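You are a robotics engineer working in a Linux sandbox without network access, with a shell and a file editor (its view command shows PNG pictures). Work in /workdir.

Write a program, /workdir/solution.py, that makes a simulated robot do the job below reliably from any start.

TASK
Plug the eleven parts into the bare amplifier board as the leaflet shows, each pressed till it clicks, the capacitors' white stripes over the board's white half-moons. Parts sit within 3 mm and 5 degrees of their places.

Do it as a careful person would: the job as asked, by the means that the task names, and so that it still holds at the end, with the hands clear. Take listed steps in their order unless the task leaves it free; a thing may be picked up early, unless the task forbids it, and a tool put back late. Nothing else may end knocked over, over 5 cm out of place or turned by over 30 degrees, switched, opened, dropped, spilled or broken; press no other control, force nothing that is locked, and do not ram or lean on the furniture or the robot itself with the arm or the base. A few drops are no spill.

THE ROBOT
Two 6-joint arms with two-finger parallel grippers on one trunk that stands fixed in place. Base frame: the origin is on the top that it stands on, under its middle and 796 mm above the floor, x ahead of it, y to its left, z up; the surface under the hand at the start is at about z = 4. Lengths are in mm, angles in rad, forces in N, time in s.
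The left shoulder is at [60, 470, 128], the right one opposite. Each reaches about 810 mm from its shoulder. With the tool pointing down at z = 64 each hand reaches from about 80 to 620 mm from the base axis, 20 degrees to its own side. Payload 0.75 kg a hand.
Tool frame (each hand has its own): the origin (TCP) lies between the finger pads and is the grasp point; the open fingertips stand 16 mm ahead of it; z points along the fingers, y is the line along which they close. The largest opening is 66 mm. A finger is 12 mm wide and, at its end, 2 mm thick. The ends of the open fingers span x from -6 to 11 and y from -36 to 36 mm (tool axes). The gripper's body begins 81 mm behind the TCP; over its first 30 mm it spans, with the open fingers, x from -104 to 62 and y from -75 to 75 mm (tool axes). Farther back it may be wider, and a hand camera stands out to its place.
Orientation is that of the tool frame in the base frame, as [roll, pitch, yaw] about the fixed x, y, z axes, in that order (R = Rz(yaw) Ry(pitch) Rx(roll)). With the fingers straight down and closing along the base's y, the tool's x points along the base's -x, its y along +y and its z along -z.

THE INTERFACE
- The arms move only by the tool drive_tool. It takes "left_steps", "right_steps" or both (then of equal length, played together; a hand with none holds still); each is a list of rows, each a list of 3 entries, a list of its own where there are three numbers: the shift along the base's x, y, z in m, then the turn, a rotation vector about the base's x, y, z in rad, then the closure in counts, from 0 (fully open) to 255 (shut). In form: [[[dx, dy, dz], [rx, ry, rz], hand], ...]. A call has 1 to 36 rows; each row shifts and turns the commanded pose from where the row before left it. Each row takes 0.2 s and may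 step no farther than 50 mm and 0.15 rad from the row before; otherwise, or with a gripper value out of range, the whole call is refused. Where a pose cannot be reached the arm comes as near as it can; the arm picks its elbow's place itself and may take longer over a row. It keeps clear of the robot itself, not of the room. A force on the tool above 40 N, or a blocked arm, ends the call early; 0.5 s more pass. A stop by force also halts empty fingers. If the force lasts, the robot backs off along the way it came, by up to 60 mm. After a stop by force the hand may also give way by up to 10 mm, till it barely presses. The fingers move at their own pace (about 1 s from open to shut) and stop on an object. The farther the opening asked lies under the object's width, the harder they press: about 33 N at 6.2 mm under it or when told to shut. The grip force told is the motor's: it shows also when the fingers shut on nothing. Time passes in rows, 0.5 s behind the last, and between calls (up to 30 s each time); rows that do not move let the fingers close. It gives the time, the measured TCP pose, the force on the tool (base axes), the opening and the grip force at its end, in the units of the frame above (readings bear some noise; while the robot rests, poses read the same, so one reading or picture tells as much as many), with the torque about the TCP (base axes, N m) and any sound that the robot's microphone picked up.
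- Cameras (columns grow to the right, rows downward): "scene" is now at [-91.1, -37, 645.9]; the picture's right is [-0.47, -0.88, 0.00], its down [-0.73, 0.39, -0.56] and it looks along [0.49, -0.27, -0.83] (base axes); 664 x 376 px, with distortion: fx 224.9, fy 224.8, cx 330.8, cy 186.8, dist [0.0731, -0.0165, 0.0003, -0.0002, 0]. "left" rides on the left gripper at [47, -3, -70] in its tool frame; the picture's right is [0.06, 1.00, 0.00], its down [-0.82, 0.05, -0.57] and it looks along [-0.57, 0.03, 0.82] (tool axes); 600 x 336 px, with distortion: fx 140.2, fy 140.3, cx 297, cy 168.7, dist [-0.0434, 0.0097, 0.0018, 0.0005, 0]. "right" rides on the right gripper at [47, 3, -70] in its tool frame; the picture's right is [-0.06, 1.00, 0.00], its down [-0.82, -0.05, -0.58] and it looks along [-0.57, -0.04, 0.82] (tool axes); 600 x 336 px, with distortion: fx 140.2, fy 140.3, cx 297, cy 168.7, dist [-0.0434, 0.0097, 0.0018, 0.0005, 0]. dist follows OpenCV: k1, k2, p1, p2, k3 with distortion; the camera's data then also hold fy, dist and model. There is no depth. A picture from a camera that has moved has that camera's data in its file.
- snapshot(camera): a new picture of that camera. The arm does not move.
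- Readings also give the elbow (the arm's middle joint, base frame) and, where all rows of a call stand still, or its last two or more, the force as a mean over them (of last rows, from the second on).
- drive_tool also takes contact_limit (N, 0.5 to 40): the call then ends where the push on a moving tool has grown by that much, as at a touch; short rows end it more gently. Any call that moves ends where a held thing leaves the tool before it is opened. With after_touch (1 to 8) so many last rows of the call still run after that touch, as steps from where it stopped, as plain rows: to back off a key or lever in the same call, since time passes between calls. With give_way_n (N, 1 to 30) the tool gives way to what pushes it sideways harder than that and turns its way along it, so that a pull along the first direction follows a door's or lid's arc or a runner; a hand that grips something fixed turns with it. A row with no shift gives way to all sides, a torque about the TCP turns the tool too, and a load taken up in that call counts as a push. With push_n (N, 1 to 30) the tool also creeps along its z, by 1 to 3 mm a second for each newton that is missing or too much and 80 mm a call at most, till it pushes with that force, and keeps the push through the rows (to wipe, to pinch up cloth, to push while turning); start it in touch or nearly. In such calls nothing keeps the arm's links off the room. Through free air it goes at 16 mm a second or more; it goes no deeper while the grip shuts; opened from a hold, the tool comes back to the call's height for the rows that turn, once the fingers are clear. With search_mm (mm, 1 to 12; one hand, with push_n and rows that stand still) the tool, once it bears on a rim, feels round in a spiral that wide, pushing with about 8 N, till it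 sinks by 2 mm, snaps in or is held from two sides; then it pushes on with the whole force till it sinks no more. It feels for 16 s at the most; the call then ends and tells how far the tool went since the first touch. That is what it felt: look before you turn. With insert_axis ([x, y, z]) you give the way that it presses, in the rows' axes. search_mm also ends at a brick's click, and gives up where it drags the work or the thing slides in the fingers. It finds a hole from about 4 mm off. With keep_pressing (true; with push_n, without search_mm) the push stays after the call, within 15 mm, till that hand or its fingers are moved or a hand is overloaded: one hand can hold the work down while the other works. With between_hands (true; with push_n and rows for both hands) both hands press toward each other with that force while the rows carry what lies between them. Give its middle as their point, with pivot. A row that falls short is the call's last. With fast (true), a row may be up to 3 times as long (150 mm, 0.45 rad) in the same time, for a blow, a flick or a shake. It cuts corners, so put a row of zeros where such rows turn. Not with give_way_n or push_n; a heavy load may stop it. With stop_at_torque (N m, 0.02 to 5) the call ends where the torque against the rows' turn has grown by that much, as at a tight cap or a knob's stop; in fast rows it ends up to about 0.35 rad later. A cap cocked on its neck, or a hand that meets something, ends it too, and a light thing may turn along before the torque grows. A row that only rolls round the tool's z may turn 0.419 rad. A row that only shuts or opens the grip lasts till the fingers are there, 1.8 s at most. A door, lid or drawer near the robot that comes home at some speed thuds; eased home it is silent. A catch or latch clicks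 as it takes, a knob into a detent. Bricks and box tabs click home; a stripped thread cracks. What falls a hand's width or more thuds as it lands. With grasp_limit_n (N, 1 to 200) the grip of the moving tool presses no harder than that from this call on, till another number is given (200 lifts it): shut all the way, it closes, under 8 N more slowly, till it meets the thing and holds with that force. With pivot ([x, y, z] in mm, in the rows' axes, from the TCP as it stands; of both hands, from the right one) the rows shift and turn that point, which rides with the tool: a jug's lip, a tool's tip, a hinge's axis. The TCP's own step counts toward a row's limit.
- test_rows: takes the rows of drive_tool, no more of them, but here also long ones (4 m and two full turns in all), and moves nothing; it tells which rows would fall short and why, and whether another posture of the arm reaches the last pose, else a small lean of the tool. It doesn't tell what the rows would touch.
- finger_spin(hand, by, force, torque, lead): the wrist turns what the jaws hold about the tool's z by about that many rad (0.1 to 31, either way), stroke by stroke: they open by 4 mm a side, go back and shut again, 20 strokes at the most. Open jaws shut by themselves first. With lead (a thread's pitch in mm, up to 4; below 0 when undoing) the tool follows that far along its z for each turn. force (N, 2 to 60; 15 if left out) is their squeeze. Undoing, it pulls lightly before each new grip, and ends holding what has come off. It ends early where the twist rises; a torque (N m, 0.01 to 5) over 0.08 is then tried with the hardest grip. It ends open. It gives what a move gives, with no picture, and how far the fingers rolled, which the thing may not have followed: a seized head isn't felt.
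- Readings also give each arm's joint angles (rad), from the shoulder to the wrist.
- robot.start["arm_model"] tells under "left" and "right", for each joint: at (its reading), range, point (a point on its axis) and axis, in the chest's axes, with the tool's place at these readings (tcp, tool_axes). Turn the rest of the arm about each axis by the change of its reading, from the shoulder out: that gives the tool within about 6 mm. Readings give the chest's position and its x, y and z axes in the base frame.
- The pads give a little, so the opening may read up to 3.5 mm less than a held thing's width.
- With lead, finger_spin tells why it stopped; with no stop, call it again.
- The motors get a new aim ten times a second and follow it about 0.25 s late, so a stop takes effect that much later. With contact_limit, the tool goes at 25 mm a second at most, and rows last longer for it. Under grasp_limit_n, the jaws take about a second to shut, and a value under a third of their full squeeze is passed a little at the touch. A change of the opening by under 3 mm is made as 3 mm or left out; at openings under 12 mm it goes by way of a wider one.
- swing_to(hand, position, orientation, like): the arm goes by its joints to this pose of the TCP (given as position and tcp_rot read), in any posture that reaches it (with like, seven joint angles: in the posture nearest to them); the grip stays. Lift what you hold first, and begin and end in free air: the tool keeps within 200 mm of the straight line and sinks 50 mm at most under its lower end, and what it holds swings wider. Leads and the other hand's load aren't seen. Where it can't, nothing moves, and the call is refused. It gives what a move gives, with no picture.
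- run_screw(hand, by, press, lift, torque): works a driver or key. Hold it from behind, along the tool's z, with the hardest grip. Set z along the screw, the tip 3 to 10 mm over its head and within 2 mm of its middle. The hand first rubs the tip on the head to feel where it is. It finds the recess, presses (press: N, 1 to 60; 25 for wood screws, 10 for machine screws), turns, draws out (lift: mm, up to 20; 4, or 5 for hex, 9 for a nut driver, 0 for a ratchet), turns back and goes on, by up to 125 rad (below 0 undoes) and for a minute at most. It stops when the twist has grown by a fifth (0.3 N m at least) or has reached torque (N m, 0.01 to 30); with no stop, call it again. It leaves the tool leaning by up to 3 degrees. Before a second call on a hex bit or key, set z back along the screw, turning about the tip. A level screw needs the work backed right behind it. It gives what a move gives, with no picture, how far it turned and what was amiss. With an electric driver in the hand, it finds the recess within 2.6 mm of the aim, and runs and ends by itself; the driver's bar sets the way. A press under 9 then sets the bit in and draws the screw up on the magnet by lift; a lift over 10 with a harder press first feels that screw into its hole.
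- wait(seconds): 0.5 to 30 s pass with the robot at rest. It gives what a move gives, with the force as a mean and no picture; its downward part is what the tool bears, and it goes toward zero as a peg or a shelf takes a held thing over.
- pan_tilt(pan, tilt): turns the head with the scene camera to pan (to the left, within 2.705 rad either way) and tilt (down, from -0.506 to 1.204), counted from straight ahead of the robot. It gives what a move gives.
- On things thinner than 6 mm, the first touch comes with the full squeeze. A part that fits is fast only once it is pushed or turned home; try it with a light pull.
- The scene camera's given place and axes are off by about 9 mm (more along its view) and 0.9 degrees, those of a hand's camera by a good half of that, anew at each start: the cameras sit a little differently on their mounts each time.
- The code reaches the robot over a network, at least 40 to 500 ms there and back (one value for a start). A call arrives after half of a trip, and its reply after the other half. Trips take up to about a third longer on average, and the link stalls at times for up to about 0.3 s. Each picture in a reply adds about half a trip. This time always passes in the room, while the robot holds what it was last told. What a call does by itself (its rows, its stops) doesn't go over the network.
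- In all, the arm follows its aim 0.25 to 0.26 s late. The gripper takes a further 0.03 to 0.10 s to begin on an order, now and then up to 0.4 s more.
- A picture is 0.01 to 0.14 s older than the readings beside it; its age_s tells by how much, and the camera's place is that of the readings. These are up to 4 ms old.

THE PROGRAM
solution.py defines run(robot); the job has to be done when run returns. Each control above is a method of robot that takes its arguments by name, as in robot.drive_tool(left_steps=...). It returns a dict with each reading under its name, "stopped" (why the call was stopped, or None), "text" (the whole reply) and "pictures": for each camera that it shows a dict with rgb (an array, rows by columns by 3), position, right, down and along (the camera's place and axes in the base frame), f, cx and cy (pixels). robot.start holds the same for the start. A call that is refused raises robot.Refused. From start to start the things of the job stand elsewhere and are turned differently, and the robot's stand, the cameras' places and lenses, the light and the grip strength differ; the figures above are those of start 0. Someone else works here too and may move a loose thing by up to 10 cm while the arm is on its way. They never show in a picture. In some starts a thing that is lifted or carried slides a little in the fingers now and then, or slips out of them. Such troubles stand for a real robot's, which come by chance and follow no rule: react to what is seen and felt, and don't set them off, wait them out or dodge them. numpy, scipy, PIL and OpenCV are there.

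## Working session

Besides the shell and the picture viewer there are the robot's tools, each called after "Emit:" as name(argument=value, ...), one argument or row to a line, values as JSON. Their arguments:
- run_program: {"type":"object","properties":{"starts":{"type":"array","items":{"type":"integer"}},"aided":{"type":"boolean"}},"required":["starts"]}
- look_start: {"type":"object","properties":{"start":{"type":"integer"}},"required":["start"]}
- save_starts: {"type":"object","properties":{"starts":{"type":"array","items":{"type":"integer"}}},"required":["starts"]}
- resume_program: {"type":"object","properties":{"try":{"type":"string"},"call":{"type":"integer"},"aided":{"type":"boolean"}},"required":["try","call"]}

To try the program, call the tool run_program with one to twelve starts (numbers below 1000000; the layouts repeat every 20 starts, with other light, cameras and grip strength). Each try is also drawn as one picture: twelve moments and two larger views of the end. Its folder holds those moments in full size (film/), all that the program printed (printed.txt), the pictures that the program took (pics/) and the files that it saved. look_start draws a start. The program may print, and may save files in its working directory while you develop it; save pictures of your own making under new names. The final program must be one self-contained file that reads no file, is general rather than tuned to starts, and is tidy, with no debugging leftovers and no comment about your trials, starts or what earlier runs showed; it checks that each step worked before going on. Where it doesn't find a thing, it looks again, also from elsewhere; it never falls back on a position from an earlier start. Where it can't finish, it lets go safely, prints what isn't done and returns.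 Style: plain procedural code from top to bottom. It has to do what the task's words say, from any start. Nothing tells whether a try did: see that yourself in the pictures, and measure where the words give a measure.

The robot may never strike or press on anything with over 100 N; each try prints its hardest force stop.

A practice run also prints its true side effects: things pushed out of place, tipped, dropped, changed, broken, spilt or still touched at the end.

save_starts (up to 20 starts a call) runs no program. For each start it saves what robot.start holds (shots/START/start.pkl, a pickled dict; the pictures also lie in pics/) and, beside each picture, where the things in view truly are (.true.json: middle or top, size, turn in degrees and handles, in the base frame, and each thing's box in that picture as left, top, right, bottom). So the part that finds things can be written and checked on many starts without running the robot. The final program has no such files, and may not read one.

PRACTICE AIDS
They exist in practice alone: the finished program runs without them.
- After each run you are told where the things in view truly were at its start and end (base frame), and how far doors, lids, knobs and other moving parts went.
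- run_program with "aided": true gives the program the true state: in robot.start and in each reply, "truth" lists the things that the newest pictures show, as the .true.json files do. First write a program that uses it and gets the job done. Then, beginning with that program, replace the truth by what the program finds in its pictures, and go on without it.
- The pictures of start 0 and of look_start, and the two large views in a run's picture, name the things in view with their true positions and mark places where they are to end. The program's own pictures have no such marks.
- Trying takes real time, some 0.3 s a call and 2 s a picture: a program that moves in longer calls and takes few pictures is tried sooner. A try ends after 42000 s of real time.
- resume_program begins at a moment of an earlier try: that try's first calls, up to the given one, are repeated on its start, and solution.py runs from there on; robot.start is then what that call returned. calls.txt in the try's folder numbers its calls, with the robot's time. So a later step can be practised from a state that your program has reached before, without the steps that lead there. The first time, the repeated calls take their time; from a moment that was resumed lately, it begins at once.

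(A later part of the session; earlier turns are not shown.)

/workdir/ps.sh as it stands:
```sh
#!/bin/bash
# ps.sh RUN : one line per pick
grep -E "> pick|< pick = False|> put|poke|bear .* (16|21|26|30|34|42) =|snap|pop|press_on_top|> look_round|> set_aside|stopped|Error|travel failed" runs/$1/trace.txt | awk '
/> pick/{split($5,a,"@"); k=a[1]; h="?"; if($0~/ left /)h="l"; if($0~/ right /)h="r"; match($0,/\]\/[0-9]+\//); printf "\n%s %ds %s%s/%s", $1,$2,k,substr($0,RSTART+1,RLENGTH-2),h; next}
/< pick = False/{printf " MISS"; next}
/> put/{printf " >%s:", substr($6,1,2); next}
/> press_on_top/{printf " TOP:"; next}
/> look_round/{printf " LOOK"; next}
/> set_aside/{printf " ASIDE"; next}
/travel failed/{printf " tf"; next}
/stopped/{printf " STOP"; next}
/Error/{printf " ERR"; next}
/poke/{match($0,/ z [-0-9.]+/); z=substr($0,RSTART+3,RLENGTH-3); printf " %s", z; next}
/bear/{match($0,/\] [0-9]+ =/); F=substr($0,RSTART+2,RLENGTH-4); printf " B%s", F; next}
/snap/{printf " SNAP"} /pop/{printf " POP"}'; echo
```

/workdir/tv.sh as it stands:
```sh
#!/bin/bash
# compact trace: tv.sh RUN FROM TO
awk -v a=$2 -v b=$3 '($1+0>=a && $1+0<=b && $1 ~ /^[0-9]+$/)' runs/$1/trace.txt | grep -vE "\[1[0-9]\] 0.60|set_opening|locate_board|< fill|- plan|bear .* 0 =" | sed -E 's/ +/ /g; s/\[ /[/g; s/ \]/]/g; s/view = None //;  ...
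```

```bash
cd /workdir && for s in 92 97 87 81 82 83 86 88; do echo == $s; grep -E "SWEEP|TRUTH|INJECT|RESULT|CHOKE" runs/013_start$s/trace.txt | sed -E 's/ +/ /g' | cut -c1-170; done
```

```text
== 92
 93 193.8 SWEEP 0 [ 0.56 0.11 -0. ] z -2.1 -3.0 now [ 0.3 -1.3] -0.9
 95 195.7 TRUTH held TR d[ 0.8 -0.1 0.3] yaw 1 (-89) tilt 2/0 believed T[392.5 -92.5 47.8]/0/0
 95 195.7 INJECT tall capacitor 0
131 251.1 RESULT tall capacitor 0 False
141 271.1 INJECT blue capacitor 0
157 299.6 RESULT blue capacitor 0 True
172 326.4 CHOKE held az 90.0 TR d[-1.8 -0.1 1.4] yaw -1 (-90) tilt 0/0 believed T[ 387. -300.3 41. ]/0/0
187 344.9 CHOKE down TR d[-1.3 -0.6 1.3] yaw -0 (-90) tilt 0/1 believed T[ 383.4 -302.9 16.2]/0/0 stand T[ 357.6 -300.4 16.2]/0/0
198 364.0 CHOKE held az -22.5 TR d[-1.7 0.2 0.6] yaw -1 (-90) tilt 0/1 believed T[ 382.8 -302.7 35.8]/0/0
212 381.4 CHOKE down TR d[-2. -0. 1.3] yaw -1 (-90) tilt 0/1 believed T[ 380.1 -302.5 16.2]/0/0 stand T[ 353.8 -300.4 16.2]/0/0
222 393.3 CHOKE held az 0.0 TR d[-1.7 -0.3 1. ] yaw -2 (-91) tilt 0/1 believed T[ 379.8 -301.2 36.4]/0/0
236 410.6 CHOKE down TR d[-1.5 -0.3 1.2] yaw -1 (-91) tilt 0/1 believed T[ 377.6 -303.2 16.2]/0/0 stand T[ 350.6 -300.5 16.2]/0/0
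246 427.7 CHOKE held az 157.5 TR d[-2.1 -0.3 1. ] yaw -1 (-91) tilt 0/1 believed T[ 377.2 -303.3 35.4]/0/0
260 445.1 CHOKE down TR d[-2. -0.5 1.3] yaw -1 (-91) tilt 0/1 believed T[ 375.1 -303. 16.1]/0/0 stand T[ 347.8 -300.5 16.2]/0/0
270 457.7 CHOKE held az 180.0 TR d[-2. 0.4 1.3] yaw -1 (-91) tilt 0/1 believed T[ 374.1 -301.9 48.2]/0/0
284 475.4 CHOKE down TR d[-2. -0.1 1.3] yaw -1 (-91) tilt 0/1 believed T[ 373.1 -303.4 16.1]/0/0 stand T[ 345.6 -300.5 16.2]/0/0
== 97
 93 225.8 SWEEP 0 [-0.21 0.37 -0. ] z -2.8 -5.6 now [-0.4 -0.4] -0.3
 95 228.1 TRUTH held TR d[ 1.5 0.5 -4.1] yaw -1 (-90) tilt 1/1 believed T[ 392.8 -140.5 34. ]/0/0
 95 228.1 INJECT tall capacitor -6
124 280.7 RESULT tall capacitor -6 False
134 297.9 INJECT blue capacitor 6
141 314.1 RESULT blue capacitor 6 False
151 329.3 CHOKE held az 135.0 TR d[-3.7 -0.4 1. ] yaw -2 (-91) tilt 0/0 believed T[ 393.3 -348.4 48.9]/0/0
165 350.7 CHOKE down TR d[-3.7 -0.4 1. ] yaw -1 (-90) tilt 0/1 believed T[ 390.3 -350.4 15.8]/0/0 stand T[ 363.3 -349.4 15.8]/0/0
175 372.2 CHOKE held az -22.5 TR d[-4.3 -1.1 1. ] yaw -1 (-90) tilt 0/1 believed T[ 389.9 -350.8 35.8]/0/0
189 394.0 CHOKE down TR d[-4.4 0.1 1.1] yaw -1 (-91) tilt 0/1 believed T[ 389. -352. 15.8]/0/0 stand T[ 361.3 -349.4 15.8]/0/0
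200 416.9 CHOKE held az 90.0 TR d[-3.8 -0.5 0.9] yaw -1 (-90) tilt 0/1 believed T[ 388.4 -351.4 35.9]/0/0
214 438.6 CHOKE down TR d[-4. -0.5 1. ] yaw -1 (-90) tilt 0/1 believed T[ 384.6 -352.4 15.8]/0/0 stand T[ 358.8 -349.4 15.8]/0/0
225 462.4 CHOKE held az 0.0 TR d[-3.3 -0.6 1.2] yaw -1 (-90) tilt 0/1 believed T[ 384.9 -351.3 35.7]/0/0
239 483.9 CHOKE down TR d[-3.7 -0.4 1. ] yaw -1 (-90) tilt 0/1 believed T[ 382.3 -350.5 15.8]/0/1 stand T[ 355.5 -349.5 15.8]/0/1
249 504.0 CHOKE held az 180.0 TR d[-3.9 -0.4 1.2] yaw -0 (-89) tilt 0/1 believed T[ 382.5 -351.4 49.7]/0/1
263 526.2 CHOKE down TR d[-3.9 -0.3 1.1] yaw -0 (-89) tilt 0/1 believed T[ 379.5 -350.6 15.8]/0/1 stand T[ 353. -349.5 15.8]/0/1
== 87
 94 219.3 SWEEP 0 [ 0.11 -0.01 -0. ] z -0.7 -2.0 now [ 0.4 -0.6] -0.4
 97 226.2 SWEEP 3 [ 0.42 -0.34 0.05] z -0.4 -0.4 now [ 0.2 -0.9] 1.5
100 233.1 SWEEP -3 [ 0.16 -0.25 -0.05] z -1.0 -2.1 now [ 0.2 -0.9] -2.4
103 240.2 SWEEP 6 [ 0.38 -1.09 0.09] z 0.2 -0.6 now [ 0.4 -1.3] 4.5
106 247.1 SWEEP -6 [ 0.37 -0.49 -0.1 ] z -0.3 -0.5 now [ 0.6 -0.5] -4.7
109 254.1 SWEEP 1.5 [0.7 0.52 0.03] z 0.3 0.3 now [0.8 0.7] 1.5
112 261.2 SWEEP -1.5 [-1.17 -0.13 -0.03] z 0.3 0.3 now [-1.2 -0.2] -1.3
114 263.2 TRUTH held TR d[-0.2 1.1 -0.1] yaw 5 (-86) tilt 4/1 believed T[ 390.7 -143.3 50.5]/0/0
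114 263.2 INJECT tall capacitor -3
130 290.2 RESULT tall capacitor -3 True
140 306.7 INJECT tall capacitor 3
154 333.5 RESULT tall capacitor 3 True
164 351.1 CHOKE held az 157.5 TR d[-2.6 0.2 0.5] yaw -0 (-84) tilt 0/0 believed T[ 384.7 -345.7 36. ]/0/6
178 370.7 CHOKE down TR d[-1.6 0.2 0.8] yaw 0 (-84) tilt 0/1 believed T[ 382.7 -343.8 15.7]/0/5 stand T[ 355.3 -346.1 15.7]/0/6
188 385.6 CHOKE held az 90.0 TR d[-2.3 0.3 0.6] yaw -0 (-84) tilt 1/1 believed T[ 383.3 -343.8 35.9]/1/6
202 405.4 CHOKE down TR d[-2.3 0.4 0.8] yaw -0 (-84) tilt 0/1 believed T[ 381.4 -344. 15.7]/0/6 stand T[ 353.5 -346.3 15.7]/0/6
212 420.6 CHOKE held az 135.0 TR d[-1.4 0.5 0.5] yaw -0 (-84) tilt 1/1 believed T[ 381.5 -344.1 37. ]/1/6
226 440.3 CHOKE down TR d[-2.2 -0.2 0.8] yaw -0 (-84) tilt 0/1 believed T[ 378.2 -345.4 15.7]/1/6 stand T[ 352.3 -346.4 15.7]/0/6
236 456.3 CHOKE held az 180.0 TR d[-1.6 0.5 0.1] yaw 1 (-83) tilt 1/1 believed T[ 378.7 -346.1 61.4]/1/6
250 476.3 CHOKE down TR d[-2. 0.2 0.8] yaw -0 (-84) tilt 0/1 believed T[ 377.1 -345.8 15.7]/0/6 stand T[ 349.6 -346.7 15.7]/0/6
== 81
 93 191.1 SWEEP 0 [ 0.21 -0.26 -0. ] z -2.9 -6.0 now [ 0.2 -0.7] -0.3
 95 192.9 TRUTH held TR d[ 1.9 1.2 -2.1] yaw 1 (-90) tilt 1/1 believed T[ 395.7 -101.9 32.2]/0/0
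 95 192.9 INJECT tall capacitor 6
== 82
 93 196.4 SWEEP 0 [ 0.81 0.19 -0.01] z -0.9 -0.9 now [1. 0.2] -0.7
 96 203.2 SWEEP 3 [ 1.37 -1.18 0.05] z -0.8 -0.8 now [ 1.2 -1.7] 2.2
 99 210.1 SWEEP -3 [ 0.91 -1.15 -0.06] z -1.3 -1.9 now [ 0.9 -1. ] -1.8
102 216.8 SWEEP 6 [0.14 0.31 0.1 ] z -0.5 -0.7 now [0.1 0. ] 4.2
105 223.7 SWEEP -6 [ 0.21 0.43 -0.1 ] z -0.9 -1.1 now [0. 0.4] -5.2
108 230.6 SWEEP 1.5 [ 1.36 -0.43 0.03] z -0.7 -0.8 now [ 1.4 -0.6] 0.0
111 237.5 SWEEP -1.5 [ 1.57 -1.7 -0.03] z -1.8 -1.9 now [ 1.8 -2.3] -2.6
113 239.3 TRUTH held TR d[0. 0.2 0.9] yaw 5 (-88) tilt 9/1 believed T[ 393. -101.7 49.8]/0/-2
113 239.3 INJECT tall capacitor -6
== 83
 91 188.4 SWEEP 0 [0.03 0.05 0. ] z -1.1 -1.2 now [ 0. -0.3] -0.1
 94 194.3 SWEEP 3 [-0.03 -0.74 0.05] z -0.3 -0.4 now [ 0. -1.3] 2.5
 97 200.3 SWEEP -3 [-0.05 0.39 -0.06] z -0.9 -1.2 now [-0.1 -0.1] -2.3
100 206.2 SWEEP 6 [ 0.3 -0.15 0.09] z -0.5 -0.7 now [ 0.1 -0.4] 4.5
103 212.4 SWEEP -6 [ 0.27 -0.9 -0.11] z -1.3 -1.4 now [ 0.3 -1.1] -5.2
106 218.3 SWEEP 1.5 [0.26 0.52 0.02] z -1.0 -1.0 now [ 0.1 -0.1] 0.3
109 224.2 SWEEP -1.5 [ 0.16 -0.1 -0.03] z -1.2 -1.3 now [ 0.2 -0.3] -2.6
111 226.1 TRUTH held TR d[-0.3 -0.4 0.6] yaw 4 (-89) tilt 1/0 believed T[ 395.1 -195.7 49.3]/0/-2
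111 226.1 INJECT tall capacitor 3
== 86
 93 203.9 SWEEP 0 [-0.4 0.09 -0. ] z -2.5 -3.4 now [-0.3 -0.5] -0.2
 95 205.8 TRUTH held TR d[ 1.6 2. -3. ] yaw 1 (-90) tilt 1/1 believed T[ 394.9 -102.4 33.5]/0/-1
 95 205.8 INJECT tall capacitor -3
109 228.8 RESULT tall capacitor -3 True
119 245.9 INJECT blue capacitor 6
== 88
 88 212.6 SWEEP 0 [ 0.57 -1.25 -0.01] z -1.3 -1.4 now [ 0.4 -1.1] -0.6
 91 219.4 SWEEP 3 [ 0.48 -0. 0.05] z -1.0 -1.0 now [ 0.1 -0.1] 1.4
 94 226.1 SWEEP -3 [ 0.6 0.32 -0.06] z -1.4 -1.6 now [0.6 0. ] -2.7
 97 232.8 SWEEP 6 [ 0.11 -0.23 0.09] z -1.2 -2.7 now [ 0.3 -0.4] 4.0
100 239.7 SWEEP -6 [ 1.15 0.63 -0.11] z -0.4 -0.4 now [1.3 0.6] -6.2
103 246.5 SWEEP 1.5 [ 0.45 -0.38 0.02] z -3.0 -3.3 now [ 0.5 -1.3] 1.3
105 248.5 TRUTH held TR d[0.7 1.7 1.2] yaw 0 (-90) tilt 3/0 believed T[ 400.6 -204.4 46.7]/0/0
105 248.5 INJECT tall capacitor 6
```

```bash
cd /workdir && ./tv.sh 013_start92 75 160
```

```text
 77 162.9 - refit tall @T[387.3 -251.3 16.1]/0/177 [view] = True [-0.7 -0.1 -0.] [0 -0.1 -2.2]TR d[-1.2 -0.1 0.7] yaw 2 (90) tilt 0/0 g2.23 m0.55 n537
 79 164.5 - refit tall @T[387.5 -251.4 16.1]/0/177 [view] = True [0.2 0 0.] [0 0 -0.4]TR d[-1.3 -0.1 0.7] yaw 3 (90) tilt 0/0 g2.28 m0.47 n687
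 80 168.3 lower miss [0.1 -0.3 1.2] [0.7, 0.7, 2.4]
 82 171.1 < pick = True 
 83 171.1 - measure_grip right [0 0.2 -0.] [0 0 0.] op 16.6 g1.96 m0.48 n861 TR d[-1.3 -0.6 0.1] yaw -1 (90) tilt 0/0
 86 180.1 - measure_grip right [-0.3 -0.2 0.] [0 0 0.] op 16.3 g1.64 m0.52 n831 TR d[0.9 -1.1 0.2] yaw -1 (-90) tilt 0/0
 86 180.1 - track_board view 12 = True [-0.2 0 0.3] [0 0 -0.]
 89 186.8 - bear right [0.83 0.04 30.65] 10 0.00 = True moved [0.1 0 -0.] F [1.1, 0.5, 16.8] yaw -47.6
 89 186.8 - poke right [4.20 0 0] 4 = [4.02 0.25 0.] z 5.6 F [1.1, 0.5, 16.8] 
 90 186.8 - measure_grip right [0.3 0.1 0.] [0 0 0.] op 16.3 g1.66 m0.46 n836 TR d[-0.1 -0.5 0.5] yaw 0 (-89) tilt 0/0
 90 186.8 - track_board view 3 = True [0.2 -0.2 0.1] [0 0 0.]
 92 192.8 - bear right [1.13 0.1 30.21] 10 0.00 = True moved [-0.1 -1.1 -3.2] F [4.8, 4.4, 11.6] yaw -48.4
 92 192.8 - poke right [0.09 -0.12 0.] = [0.56 0.11 -0.] z 3.9 F [4.8, 4.4, 11.6] 
 93 193.8 - bear right [1.13 0.1 30.21] 10 0.00 = True moved [-0.2 -0.4 -0.9] F [0.2, 0.1, 12.8] yaw -48.7
 93 193.8 SWEEP 0 [0.56 0.11 -0.] z -2.1 -3.0 now [0.3 -1.3] -0.9
 95 195.7 TRUTH held TR d[0.8 -0.1 0.3] yaw 1 (-89) tilt 2/0 believed T[392.5 -92.5 47.8]/0/0
 95 195.7 INJECT tall capacitor 0
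 96 195.7 - measure_grip right [0.3 -0.1 0.] [0 0 0.] op 16.3 g1.49 m0.48 n835 TR d[0.5 0 0.3] yaw 1 (-89) tilt 2/0
 96 195.7 > put right boardT[392.1 -91.2 25.7]/0/0
 99 198.2 - measure_grip right [0 0 0.] [0 0 0.] op 16.3 g1.41 m0.52 n836 TR d[-0.5 0 0.7] yaw 1 (-88) tilt 3/0
 99 198.2 - track_board view 12 = True [-0.2 0.2 -0.2] [0 0 -0.]
102 205.1 - bear right [1.47 -0.05 30.22] 10 0.00 = True moved [-0.1 0 -0.3] F [-1.9, -1.9, 14.1] yaw -47.8
102 205.1 - poke right [4.20 0 0] 4 = [4.32 0.51 -0.] z 5.8 F [-1.9, -1.9, 14.1] 
103 205.1 - measure_grip right [-0.2 0.1 0.] [0 0 0.] op 16.6 g1.62 m0.45 n871 TR d[0.1 0 0.5] yaw 2 (-87) tilt 3/0
103 205.1 - track_board view 3 = True [0 -0.2 0.3] [0 0 0.]
105 211.1 - bear right [1.32 0.01 30.01] 10 0.00 = True moved [0 0 -0.] F [-0.3, 1.1, 16.4] yaw -47.7
105 211.1 - poke right [-0.1 -0.23 -0.] = [0.25 -1.13 -0.] z 5.3 F [-0.3, 1.1, 16.4] 
107 213.3 - bear right [1.32 0.01 30.01] 15 2 = True moved [-0.2 0.1 0.] F [3.3, 4.4, 22.2] yaw -46.2
108 214.8 - bear right [1.32 0.01 30.01] 15 -4 = True moved [0.1 -0.2 -0.1] F [3.0, 3.0, 21.1] yaw -50.0
109 216.4 - bear right [1.32 0.01 30.01] 16 6 = True moved [-0.1 0.2 0.] F [1.5, 1.9, 21.9] yaw -44.1
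110 218.2 - bear right [1.32 0.01 30.01] 16 -8 = True moved [0.1 -0.4 0.] F [0.9, 0.8, 21.8] yaw -51.6
111 220.4 - bear right [1.32 0.01 30.01] 17 10.50 = True moved [-0.3 0.3 0.1] F [3.1, 4.4, 24.1] yaw -41.4
112 222.8 - bear right [1.32 0.01 30.01] 17 -13.00 = True moved [0.4 -0.6 -0.7] F [1.2, 2.3, 20.9] yaw -54.1
113 223.8 - bear right [1.32 0.01 30.01] 17 0.00 = True moved [0 0 0.] F [0.5, 1.1, 21.5] yaw -54.1
114 225.4 - bear right [1.32 0.01 30.01] 21 6.50 = True moved [-0.4 0.3 -1.6] F [5.0, 6.6, 24.8] yaw -47.9
114 225.4 - wriggle right boardT[391.9 -91.2 25.9]/0/0 0.00 = True 
115 226.4 - bear right [1.32 0.01 30.01] 16 = True moved [0 0.1 -0.1] F [0.2, 0.9, 20.3] yaw -47.8
116 227.6 - bear right [1.32 0.01 30.01] 21 = True moved [0.1 -0.3 -1.7] F [5.1, 6.4, 24.8] yaw -47.8
117 228.6 - bear right [1.32 0.01 30.01] 21 = True moved [0.1 0.5 -0.5] F [3.9, 5.8, 25.3] yaw -47.7
118 229.8 - bear right [1.32 0.01 30.01] 26 = True moved [-1.7 1.1 -4.1] F [4.7, 8.0, 23.9] yaw -47.5
121 235.0 < put = True 
121 235.0 > press_on_top tall @T[391.9 -91.2 25.9]/0/0
125 240.1 - track_board view 12 = True [0 0.1 -0.2] [0 0 -0.]
127 245.1 lower miss [-0.5 -0.5 -0.3] [-0.6, -1.0, 1.6]
130 249.1 - bear right [3.4 0 16.] 16 = True moved [-4.5 -5.4 -20.1] F [1.2, 0.6, 1.5] yaw -89.3
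131 251.1 < press_on_top = False 
131 251.1 RESULT tall capacitor 0 False
131 251.1 > pick blue @T[382.1 92.5 16.]/0/176 right T[0 8.9 18.7]/150/-90 13.00
135 261.1 - refit blue @T[381.4 92.1 16.]/0/179 [view] = True [-0.7 -0.3 0.1] [0 0 3.2]TR d[1.6 -0.6 0.7] yaw -1 (89) tilt 0/0 g2.39 m0.32 n196
137 262.7 - refit blue @T[381.7 92.4 16.]/0/-179 [view] = True [0.2 0.3 -0.] [0 0 0.6]TR d[1.4 -0.9 0.7] yaw -1 (89) tilt 0/0 g2.12 m0.28 n244
138 267.7 lower miss [0.1 -0.5 0.8] [1.0, 2.4, 2.3]
140 271.1 < pick = True 
141 271.1 - measure_grip right [-0.1 0 -0.1] [0 0 0.] op 11.5 g1.56 m1.01 n274 TR d[1.7 0.1 1.3] yaw -1 (89) tilt 1/0
141 271.1 INJECT blue capacitor 0
142 271.1 - measure_grip right [0 0 -0.] [0 0 -0.] op 11.5 g1.50 m1.04 n276 TR d[1.7 0.1 2.3] yaw -1 (89) tilt 1/0
142 271.1 > put right boardT[356.5 -147.5 25.7]/0/0
145 280.8 - measure_grip right [-0.1 0 -0.1] [0 0 -0.] op 11.5 g2.31 m0.91 n279 TR d[-0.8 -0.5 0.3] yaw -2 (-91) tilt 1/0
145 280.8 - track_board view 12 = True [0.5 0.3 0.1] [0 0 -0.]
148 286.9 - bear right [-1.27 0.02 19.63] 10 0.00 = True moved [-0.2 0 -0.1] F [3.0, 4.2, 15.5] yaw -89.1
148 286.9 - poke right [4.20 0 0] 4 = [4.16 -0.77 -0.] z 5.2 F [3.0, 4.2, 15.5] 
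149 286.9 - measure_grip right [-0.1 0 -0.] [0 0 0.] op 11.5 g2.28 m1.14 n278 TR d[-0.5 0.6 0.] yaw -1 (-90) tilt 1/0
149 286.9 - track_board view 3 = True [-0.3 -0.3 0.1] [0 0 -0.1]
151 292.2 - bear right [-0.93 0.05 18.93] 10 0.00 = True moved [-0.2 -0.4 -1.9] F [3.4, 4.5, 12.5] yaw -89.2
151 292.2 - poke right [-0.01 0.4 0.] = [-0.02 0.82 -0.] z 4.4 F [3.4, 4.5, 12.5] 
153 294.2 - bear right [-0.93 0.05 18.93] 14 0.00 = True moved [-0.1 -0.1 -0.4] F [2.3, 2.7, 17.0] yaw -89.0
153 294.2 - wriggle right boardT[356.6 -147.5 25.9]/0/0 0.00 = True 
154 295.2 !! right snap None 
154 295.2 - bear right [-0.93 0.05 18.93] 16 = True moved [0.1 -0.4 -3.1] F [3.2, 4.8, 16.2] yaw -88.9
157 299.6 < put = True 
157 299.6 RESULT blue capacitor 0 True
157 299.6 > pick tall @T[392.1 -91.1 25.9]/0/0 right T[-3.1 1.3 22.]/180/-22 18.00
```

```bash
cd /workdir && ./tv.sh 013_start97 75 145; ./tv.sh 013_start87 114 200
```

```text
 77 189.9 - refit tall @T[392.4 -298.8 15.8]/0/179 [view] = True [-0.4 0.1 -0.] [0 0 -1.8]TR d[-2.9 -0.6 0.6] yaw 1 (90) tilt 0/0 g2.25 m0.56 n606
 79 192.3 - refit tall @T[392.8 -299. 15.7]/0/178 [view] = True [0.4 -0.2 -0.] [0 0 -0.9]TR d[-3.2 -0.4 0.7] yaw 2 (90) tilt 0/0 g2.14 m0.52 n796
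 80 196.3 lower miss [-0.7 -0.3 -0.4] [2.1, 1.3, 1.8]
 82 199.5 < pick = True 
 83 199.5 - measure_grip right [-0.2 0.1 -0.] [0 0 0.] op 16.4 g1.94 m0.56 n1003 TR d[-2.7 -0.6 0.8] yaw -1 (90) tilt 0/0
 86 209.6 - measure_grip right [-0.2 0 -0.] [0 0 0.] op 16.4 g1.83 m0.58 n1003 TR d[0.5 -0.7 0.] yaw -0 (-89) tilt 0/0
 86 209.6 - track_board view 12 = True [-0.2 -0.2 0.6] [0 0 0.]
 89 217.8 - bear right [2.85 0.1 29.91] 10 0.00 = True moved [-0.5 -0.2 -0.6] F [-0.2, 0.1, 15.3] yaw -46.9
 89 217.8 - poke right [4.20 0 0] 4 = [4.31 -0.58 -0.] z 5.0 F [-0.2, 0.1, 15.3] 
 90 217.8 - measure_grip right [0.6 0 0.] [0 0 0.] op 16.4 g1.65 m0.54 n1020 TR d[0 -0.6 0.5] yaw -1 (-90) tilt 0/0
 90 217.8 - track_board view 3 = True [0 -0.3 -0.1] [0 0 0.]
 92 224.5 - bear right [3.48 0.14 28.9] 10 0.00 = True moved [0.3 -0.7 -2.9] F [3.2, 3.6, 10.6] yaw -47.1
 92 224.5 - poke right [-0.05 0.29 0.] = [-0.21 0.37 -0.] z 3.2 F [3.2, 3.6, 10.6] 
 93 225.8 !! right snap None 
 93 225.8 - bear right [3.48 0.14 28.9] 10 0.00 = True moved [-0.4 -0.1 -2.7] F [3.5, 2.9, 9.6] yaw -47.0
 93 225.8 SWEEP 0 [-0.21 0.37 -0.] z -2.8 -5.6 now [-0.4 -0.4] -0.3
 95 228.1 TRUTH held TR d[1.5 0.5 -4.1] yaw -1 (-90) tilt 1/1 believed T[392.8 -140.5 34.]/0/0
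 95 228.1 INJECT tall capacitor -6
 96 228.1 - measure_grip right [0 -0.2 0.] [0 0 -0.] op 16.4 g1.90 m0.48 n1022 TR d[1.4 0.3 -4.1] yaw 5 (-90) tilt 1/1
 96 228.1 > put right boardT[395.2 -139.1 25.4]/0/1
 99 233.0 - measure_grip right [0 0.2 0.] [0 0 0.] op 16.4 g1.86 m0.51 n1024 TR d[3.6 0.8 -8.] yaw 2 (-88) tilt 1/2
 99 233.0 - track_board view 12 = True [-0.7 -9.9 0.1] [0 0 -3.5]
100 237.5 !! right pop None 
101 239.0 - bear right [3.46 0.21 28.9] 10 0.00 = True moved [0.2 0.1 0.] F [0.6, -0.2, 15.5] yaw -44.1
101 239.0 - poke right [4.20 0 0] 4 = [3.69 0.18 0.] z 6.4 F [0.6, -0.2, 15.5] 
102 239.0 - measure_grip right [-0.3 -0.1 0.] [0 0 0.] op 16.4 g1.92 m0.50 n1013 TR d[-1.2 -7. 0.5] yaw 0 (-92) tilt 0/0
102 239.0 - track_board view 3 = True [2.7 5.6 3.] [0 0 0.6]
104 246.1 - bear right [3.2 0.1 29.32] 10 0.00 = True moved [-1.5 -0.9 -2.9] F [2.2, 3.8, 11.2] yaw -43.6
104 246.1 - poke right [0.22 -0.07 -0.] = [0.45 -0.64 -0.] z 2.9 F [2.2, 3.8, 11.2] 
105 247.6 - bear right [3.2 0.1 29.32] 16 = True moved [0 -0.1 0.1] F [3.7, 3.5, 22.0] yaw -43.6
106 249.1 - bear right [3.2 0.1 29.32] 21 = True moved [-0.2 0 -0.5] F [4.8, 3.9, 24.6] yaw -43.5
107 250.6 - bear right [3.2 0.1 29.32] 26 = True moved [0 0.1 -1.2] F [2.0, 2.5, 25.3] yaw -43.4
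108 251.9 - bear right [3.2 0.1 29.32] 26 = True moved [-0.2 0.2 -1.] F [3.5, 3.1, 26.9] yaw -43.4
109 253.3 - bear right [3.2 0.1 29.32] 26 = True moved [0 0 -0.3] F [4.8, 4.5, 26.4] yaw -43.4
110 254.6 - bear right [3.2 0.1 29.32] 30 = True moved [0.2 -0.1 -3.1] F [6.5, 7.5, 25.6] yaw -43.3
113 260.7 < put = True 
113 260.7 > press_on_top tall @T[397.6 -145.2 28.5]/0/-1
117 266.8 - track_board view 12 = True [-1.7 0.3 -3.1] [0 0 0.8]
119 272.4 lower miss [0.3 -0.9 0.5] [1.1, 0.2, 1.6]
124 280.7 < press_on_top = False 
124 280.7 RESULT tall capacitor -6 False
124 280.7 > pick blue @T[386.4 51.3 15.6]/0/179 right T[-0.1 -0.2 22.5]/165/67 13.00
128 286.4 - refit blue @T[385.4 51.1 15.6]/0/178 [view] = True [-1. -0.2 -0.] [0 0 -1.5]TR d[4.3 -0.9 0.8] yaw 2 (90) tilt 0/0 g2.14 m0.49 n440
130 288.7 - refit blue @T[385.8 51.4 15.6]/0/175 [view] = True [0.4 0.3 0.] [0 0 -3.]TR d[3.9 -1.2 0.8] yaw 5 (90) tilt 0/0 g2.09 m0.33 n542
131 294.2 lower miss [0.3 -0.5 1.2] [1.1, -0.3, 1.5]
133 297.9 < pick = True 
134 297.9 - measure_grip right [0.2 0.1 -0.] [0 0 0.] op 11.5 g2.61 m0.38 n563 TR d[4. -0.8 0.8] yaw -1 (90) tilt 0/0
134 297.9 INJECT blue capacitor 6
135 297.9 - measure_grip right [-0.1 0 0.] [0 0 -0.] op 11.5 g2.56 m0.35 n563 TR d[3.9 -1. 1.8] yaw -7 (90) tilt 0/0
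135 297.9 > set_aside right
138 309.1 lower miss [2.2 -0.4 -0.6] [-0.6, -7.4, 21.3]
141 314.1 < set_aside = None 
141 314.1 RESULT blue capacitor 6 False
141 314.1 > pick choke@T[393.8 -349. 15.9]/0/1 right T[2.4 -2.4 21.5]/180/135 16.00
145 319.2 - refit choke@T[393.5 -349. 15.8]/0/1 [view] = True [-0.2 -0.1 -0.] [0 0 0.]TR d[-3.9 -0.8 1.] yaw -1 (-90) tilt 0/0 g3.99 m0.18 n400
114 263.2 TRUTH held TR d[-0.2 1.1 -0.1] yaw 5 (-86) tilt 4/1 believed T[390.7 -143.3 50.5]/0/0
114 263.2 INJECT tall capacitor -3
115 263.2 - measure_grip right [-1.2 0 0.] [0.1 0 -0.] op 16.6 g1.39 m0.66 n921 TR d[0.6 0.1 -0.1] yaw 8 (-86) tilt 4/1
115 263.2 > put right boardT[391.3 -142. 24.8]/0/0
118 266.6 - measure_grip right [0.1 0 -0.] [0 0 -0.] op 16.6 g1.46 m0.70 n913 TR d[0.7 0.5 0.2] yaw 9 (-81) tilt 3/0
118 266.6 - track_board view 12 = True [-0.3 -0.4 0.1] [0 0 -0.1]
121 274.1 - bear right [4.5 0.19 19.71] 10 0.00 = True moved [0.1 0 -0.1] F [3.4, 2.9, 16.7] yaw -44.1
121 274.1 - poke right [4.20 0 0] 4 = [3.59 -0.5 -0.] z 6.1 F [3.4, 2.9, 16.7] 
122 274.1 - measure_grip right [-0.3 -0.1 0.] [0 0 -0.] op 16.5 g1.44 m0.59 n913 TR d[0.6 -1. 0.5] yaw 9 (-81) tilt 3/0
122 274.1 - track_board view 3 = True [-0.1 -0.1 0.2] [0 0 -0.]
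124 280.5 - bear right [4.21 0.06 19.79] 10 0.00 = True moved [-0.1 -0.2 -1.5] F [3.0, 2.6, 12.4] yaw -45.3
124 280.5 - poke right [0.27 0.27 -0.] = [-1.06 0.71 -0.01] z 5.0 F [3.0, 2.6, 12.4] 
125 282.0 - wriggle right boardT[391. -142.6 25.1]/0/0 0.00 = True 
126 283.1 - bear right [4.21 0.06 19.79] 16 = True moved [-0.1 0.1 -0.2] F [1.7, 2.0, 20.7] yaw -46.2
127 284.5 !! right snap None 
127 284.5 - bear right [4.21 0.06 19.79] 21 = True moved [0 0.1 -4.7] F [5.4, 5.3, 21.9] yaw -46.4
130 290.2 < put = True 
130 290.2 RESULT tall capacitor -3 True
130 290.2 > pick tall @T[385.2 -1.6 15.5]/0/5 right T[-2.4 2.4 22.]/180/-45 18.00
134 295.5 - refit tall @T[384.3 -2.1 15.6]/0/0 [view] = True [-0.9 -0.5 0.1] [0 0 -6.]TR d[0.8 0.3 1.] yaw 1 (-90) tilt 0/0 g1.78 m0.55 n510
136 298.1 - refit tall @T[384.1 -1.3 15.6]/0/-2 [view] = True [-0.2 0.7 0.] [0 0 -2.]TR d[1. -0.4 1.] yaw 3 (-90) tilt 0/0 g1.92 m0.34 n677
137 303.6 lower miss [-0.6 -1.1 0.1] [1.4, 0.9, 1.5]
139 306.7 < pick = True 
140 306.7 - measure_grip right [0.6 0.1 0.] [0 0 0.] op 16.5 g2.26 m0.69 n889 TR d[0.3 0.6 0.5] yaw -0 (-90) tilt 0/0
140 306.7 INJECT tall capacitor 3
141 306.7 - measure_grip right [0.1 -0.1 0.] [0 0 0.] op 16.5 g2.20 m0.70 n890 TR d[0.2 0.6 0.5] yaw -3 (-90) tilt 0/0
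141 306.7 > put right boardT[391.2 -180.6 25.1]/0/0
143 312.3 - measure_grip right [-0.5 0 -0.] [0 0 0.] op 16.5 g1.51 m0.55 n893 TR d[-1.1 -0.4 0.2] yaw -3 (-93) tilt 0/0
143 312.3 - track_board view 12 = True [0.2 0.3 -0.3] [0 0 0.]
146 319.3 - bear right [3.43 0.1 21.23] 10 0.00 = True moved [0 0 0.] F [2.0, 2.6, 15.9] yaw -50.9
146 319.3 - poke right [4.20 0 0] 4 = [3.6 -0.88 -0.] z 5.9 F [2.0, 2.6, 15.9] 
147 319.3 - measure_grip right [0 0 0.] [0 0 0.] op 16.5 g1.27 m0.55 n893 TR d[-0.8 -0.4 0.5] yaw -3 (-93) tilt 0/0
147 319.3 - track_board view 3 = True [-0.1 0 0.2] [0 0 -0.]
149 325.2 - bear right [3.4 0.09 21.15] 10 0.00 = True moved [-0.4 0.1 -2.2] F [1.1, 0.3, 13.7] yaw -50.6
149 325.2 - poke right [0.26 0.46 -0.] = [-0.44 0.77 -0.] z 5.1 F [1.1, 0.3, 13.7] 
150 326.7 - wriggle right boardT[391.4 -180.3 25.]/0/0 0.00 = True 
151 327.9 !! right snap None 
151 327.9 - bear right [3.4 0.09 21.15] 16 = True moved [0.3 -0.8 -3.1] F [5.5, 3.6, 15.3] yaw -50.0
154 333.5 < put = True 
154 333.5 RESULT tall capacitor 3 True
154 333.5 > pick choke@T[385. -344.2 15.7]/0/6 right T[3.1 -1.3 21.5]/180/157 16.00
158 342.3 - refit choke@T[385. -344.2 15.7]/0/6 [view] = True [0 0 -0.] [0 0 -0.]TR d[-1.9 0.7 0.8] yaw -0 (-84) tilt 0/0 g4.10 m0.08 n361
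160 344.3 - refit choke@T[385.1 -344.2 15.7]/0/6 [view] = True [0.1 0 0.] [0 0 0.]TR d[-2. 0.7 0.8] yaw -0 (-84) tilt 0/0 g4.06 m0.10 n455
161 348.1 lower miss [-0.1 -0.2 0.1] [0.6, 0.2, 1.7]
163 351.1 < pick = True 
164 351.1 CHOKE held az 157.5 TR d[-2.6 0.2 0.5] yaw -0 (-84) tilt 0/0 believed T[384.7 -345.7 36.]/0/6
164 351.1 > put right slotT[384.4 -343. 15.7]/0/6
166 352.9 - measure_grip right [-0.2 0.1 0.] [0 0 -0.] op 14.6 g2.99 m0.11 n501 TR d[-2.5 0 0.4] yaw -0 (-84) tilt 0/0
166 352.9 - track_stand  = True [0.2 0 -0.] [0 0 0.]
169 359.5 - bear right [2.73 0.08 20.81] 10 0.00 = True moved [0 0 -0.1] F [2.1, 1.2, 14.4] yaw 163.5
169 359.5 - poke right [-5.50 0 0] 4 = [-5.28 0.31 -0.] z 6.0 F [2.1, 1.2, 14.4] 
170 359.5 - measure_grip right [0.5 -0.1 0.] [0 0 -0.] op 14.6 g4.05 m0.12 n501 TR d[-1.7 -0.4 -0.2] yaw -1 (-85) tilt 0/0
170 359.5 - track_stand  = True [0.5 0.1 -0.] [0 0 0.]
172 365.0 - bear right [3.19 0.01 20.85] 10 0.00 = True moved [-2.6 -1.1 -4.7] F [2.8, 1.6, 7.4] yaw 163.4
172 365.0 - poke right [-0.15 -0.88 0.] = [0.1 0.02 -0.] z 0.1 F [2.8, 1.6, 7.4] 
173 366.2 - bear right [3.19 0.01 20.85] 7 = True moved [0 0 -0.1] F [0.7, 0.4, 12.0] yaw 163.4
177 370.7 - refit choke@T[382.7 -343.8 15.7]/0/5 [view] = True [0.2 0.1 -0.1] [0 0 -0.]TR d[-1.6 0.2 0.8] yaw 0 (-84) tilt 0/1 g3.93 m0.11 n398
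177 370.7 < put = True 
178 370.7 CHOKE down TR d[-1.6 0.2 0.8] yaw 0 (-84) tilt 0/1 believed T[382.7 -343.8 15.7]/0/5 stand T[355.3 -346.1 15.7]/0/6
178 370.7 > pick choke@T[382.7 -343.8 15.7]/0/5 right T[0 -3.4 21.5]/180/89 16.00
182 377.0 - refit choke@T[382.9 -343.6 15.7]/0/5 [view] = True [0.2 0.1 0.] [0 0 -0.]TR d[-1.8 0.1 0.8] yaw 0 (-84) tilt 0/1 g3.89 m0.08 n361
184 379.1 - refit choke@T[382.7 -343.8 15.7]/0/5 [view] = True [-0.2 -0.2 -0.] [0 0 -0.]TR d[-1.6 0.3 0.8] yaw 0 (-84) tilt 0/1 g3.81 m0.11 n455
185 382.9 lower miss [0.6 -0.3 -0.5] [0.8, 0.6, 3.2]
187 385.6 < pick = True 
188 385.6 CHOKE held az 90.0 TR d[-2.3 0.3 0.6] yaw -0 (-84) tilt 1/1 believed T[383.3 -343.8 35.9]/1/6
188 385.6 > put right slotT[385.1 -342.9 15.7]/0/6
190 387.4 - measure_grip right [-0.1 0.1 0.] [0 0 0.] op 14.6 g3.90 m0.08 n505 TR d[-2.5 0.5 0.] yaw -0 (-84) tilt 0/0
190 387.4 - track_stand  = True [-1.7 -0.2 0.] [0 0 0.]
193 394.0 - bear right [3.63 0.07 20.22] 10 0.00 = True moved [0 0 0.] F [3.0, 2.1, 14.7] yaw 95.3
193 394.0 - poke right [-5.50 0 0] 4 = [-6.2 0.54 -0.] z 5.8 F [3.0, 2.1, 14.7] 
194 394.0 - measure_grip right [0.3 -0.1 0.] [0 0 -0.] op 14.6 g3.52 m0.10 n505 TR d[-2. 0.4 0.8] yaw -0 (-84) tilt 0/0
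194 394.0 - track_stand  = True [0 0 0.] [0 0 0.]
196 399.5 - bear right [3.95 0.01 20.05] 10 0.00 = True moved [-2.4 -0.9 -4.] F [1.8, 1.2, 8.6] yaw 95.5
196 399.5 - poke right [0.31 -1. -0.] = [0.72 0.28 0.] z 0.3 F [1.8, 1.2, 8.6] 
197 400.6 - bear right [3.95 0.01 20.05] 7 = True moved [0 0 0.] F [1.4, 1.4, 11.9] yaw 95.5
```

```bash
cd /workdir && for s in 72 62 77 68 73; do echo == $s; ./ps.sh 012_start$s | cut -c1-170 | head -24; done
```

```text
== 72

73 124s termi/0/r >bo: 5.6 1.2 B16 SNAP B21
95 192s termi/0/r >bo: 5.4 1.3 B16 SNAP B21
116 233s relay/0/r >bo: 5.6 5.0 B21 SNAP B16
137 269s relay/0/l >bo: 5.1 5.3 SNAP B21
159 313s film/0/r >bo: 5.6 4.2 B21 B16 SNAP B21
182 357s choke/0/r >bo: 6.1 1.0 SNAP B16
207 403s blue/0/r >bo: 5.7 6.0 4.9 B21 B16 B21 SNAP B26
236 464s coole/0/r >bo: 5.8 1.2 SNAP B16
256 503s trans/0/l >bo: 5.9 1.2 B16 SNAP B21
284 569s tall/0/r >bo: 5.6 4.2 SNAP B21
305 612s tall/0/r >bo: 5.2 5.1 SNAP B21
== 62

73 143s termi/0/r >bo: 5.9 1.0 B16 SNAP B21
95 216s termi/0/r >bo: 4.9 1.2 SNAP B16
115 261s relay/0/r >bo: 5.6 5.1 B21 B16 SNAP B21
137 303s relay/0/l >bo: 6.1 4.6 B21 B16 SNAP B21
161 356s film/0/r >bo: 5.0 5.0 B21 B16 B21 SNAP B26
189 426s choke/0/r >bo: 5.8 1.2 SNAP B16
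214 480s blue/0/r >bo: 5.5 4.5 SNAP B21
239 541s coole/0/r >bo: 5.9 1.7 SNAP B16
260 589s trans/0/l >bo: 6.2 1.2 B16 B21 SNAP B26
304 748s tall/0/r >bo: 5.6 5.4 B21 B16 B21 B26 B30 TOP: B16 B21 B26 B30 STOP B34 TOP: B16 B21 SNAP B26 LOOK
391 954s tall/99/r >gr:
419 1060s tall/89/r >sl: 6.5 0.1
440 1104s tall/0/r >bo: 6.0 5.3 B21 B16 B21 B26 B30 TOP: LOOK LOOK LOOK
== 77

78 180s termi/0/r >bo: 7.3 1.3 B16 SNAP B21
101 227s termi/78/r >ta:
124 276s termi/89/r >bo: 5.0 1.0 B16 B21 B26 B30 TOP: B16 SNAP B21
156 347s relay/0/r >bo: 5.0 5.0 B21 B16 B21 SNAP B26
179 386s relay/0/r >bo: 6.0 4.6 B21 SNAP B16
201 430s film/0/r >bo: 9.2 9.0 5.7 3.5 B16 SNAP B21
224 476s choke/0/r >bo: 5.6 0.8 SNAP B16
244 515s blue/0/r >bo: 6.2 4.7 SNAP B21
268 567s coole/0/r >bo: 6.1 1.2 SNAP B16
288 609s trans/0/l >sl: 5.3 0.2
312 659s trans/0/r >bo: 5.6 1.3 B16 SNAP B21
347 759s tall/0/r >bo: 5.1 4.4 B21 B16 B21 B26 SNAP B30
371 817s tall/90/r >gr:
400 895s tall/90/r >sl: 4.8 0.0
421 937s tall/0/r >bo: 6.5 5.9 5.6 5.7 4.7 SNAP B21
== 68

74 179s termi/0/r >bo: 5.5 1.1 SNAP B16 LOOK
122 275s termi/90/r >ta:
147 343s termi/91/r >sl: 5.2 0.2
169 391s termi/0/r >bo: 5.0 1.4 SNAP B16
189 430s relay/0/r >bo: 5.5 4.3 B21 B16 SNAP B21
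211 469s relay/0/r >bo: 5.5 4.0 B21 B16 B21 SNAP B26
246 545s film/104/r >ta:
284 654s film/89/r >ta:
313 733s film/89/r >sl: 4.4 0.0
334 782s film/0/r >bo: 5.1 4.6 B21 SNAP B16
355 823s choke/0/r >bo: 5.7 1.5 B16 B21 B26 B30 TOP: B16 SNAP B21
398 910s blue/91/r >gr:
421 966s blue/91/r >bo: 4.2 3.4 B16 B21 SNAP B26
444 1019s coole/0/r >bo: 5.7 1.3 B16 SNAP B21
465 1062s trans/0/r MISS
484 1121s trans/0/r >bo: 5.6 1.4 B16 SNAP B21
512 1195s tall/0/r >bo: 4.8 4.1 B21 SNAP B16
533 1232s tall/0/r >bo: 4.9 4.8 B21 B16 SNAP B21
== 73

73 136s termi/0/r >bo: 5.3 1.2 SNAP B16
94 206s termi/0/r >bo: 7.0 0.8 B16 SNAP B21
115 243s relay/0/r >bo: 5.5 4.5 SNAP B21
135 278s relay/0/r >bo: 5.5 6.1 4.4 B21 B16 SNAP B21
171 365s film/89/l >ta:
199 435s film/89/r >sl: 5.2 0.2
220 483s film/0/r >bo: 5.7 3.3 SNAP B16
240 519s choke/0/r >bo: 6.0 5.9 4.9 SNAP B21
275 608s blue/79/r >gr:
303 689s blue/90/r >bo: 2.7 2.7 5.7 5.6 5.9 5.8 5.5 5.6 5.5 >sl: 5.5 6.0 6.1 6.2 5.8 6.0 6.3 6.1 >bo: 5.9 6.3 6.2 6.2 6.2 5.0 B21 B16 B21 B26 B30 TOP: LOOK
417 969s blue/90/r MISS
433 1012s blue/91/l >sl: 3.8 4.0 -0.2
456 1066s blue/0/r >bo: 5.0 5.8 5.5 3.9 B21 B16 B21 B26 B30 TOP: B16 B21 SNAP B26
497 1160s coole/0/r >bo: 5.2 1.5 SNAP B16
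517 1199s trans/0/l >sl: 6.1 -0.0
539 1250s trans/0/r >bo: 5.5 1.5 B16 SNAP B21
561 1298s tall/0/r >bo: 5.3 3.2 SNAP B16
581 1335s tall/0/r >bo: 6.0 6.0 6.0 5.4 B21 B16 B21 SNAP B26
```

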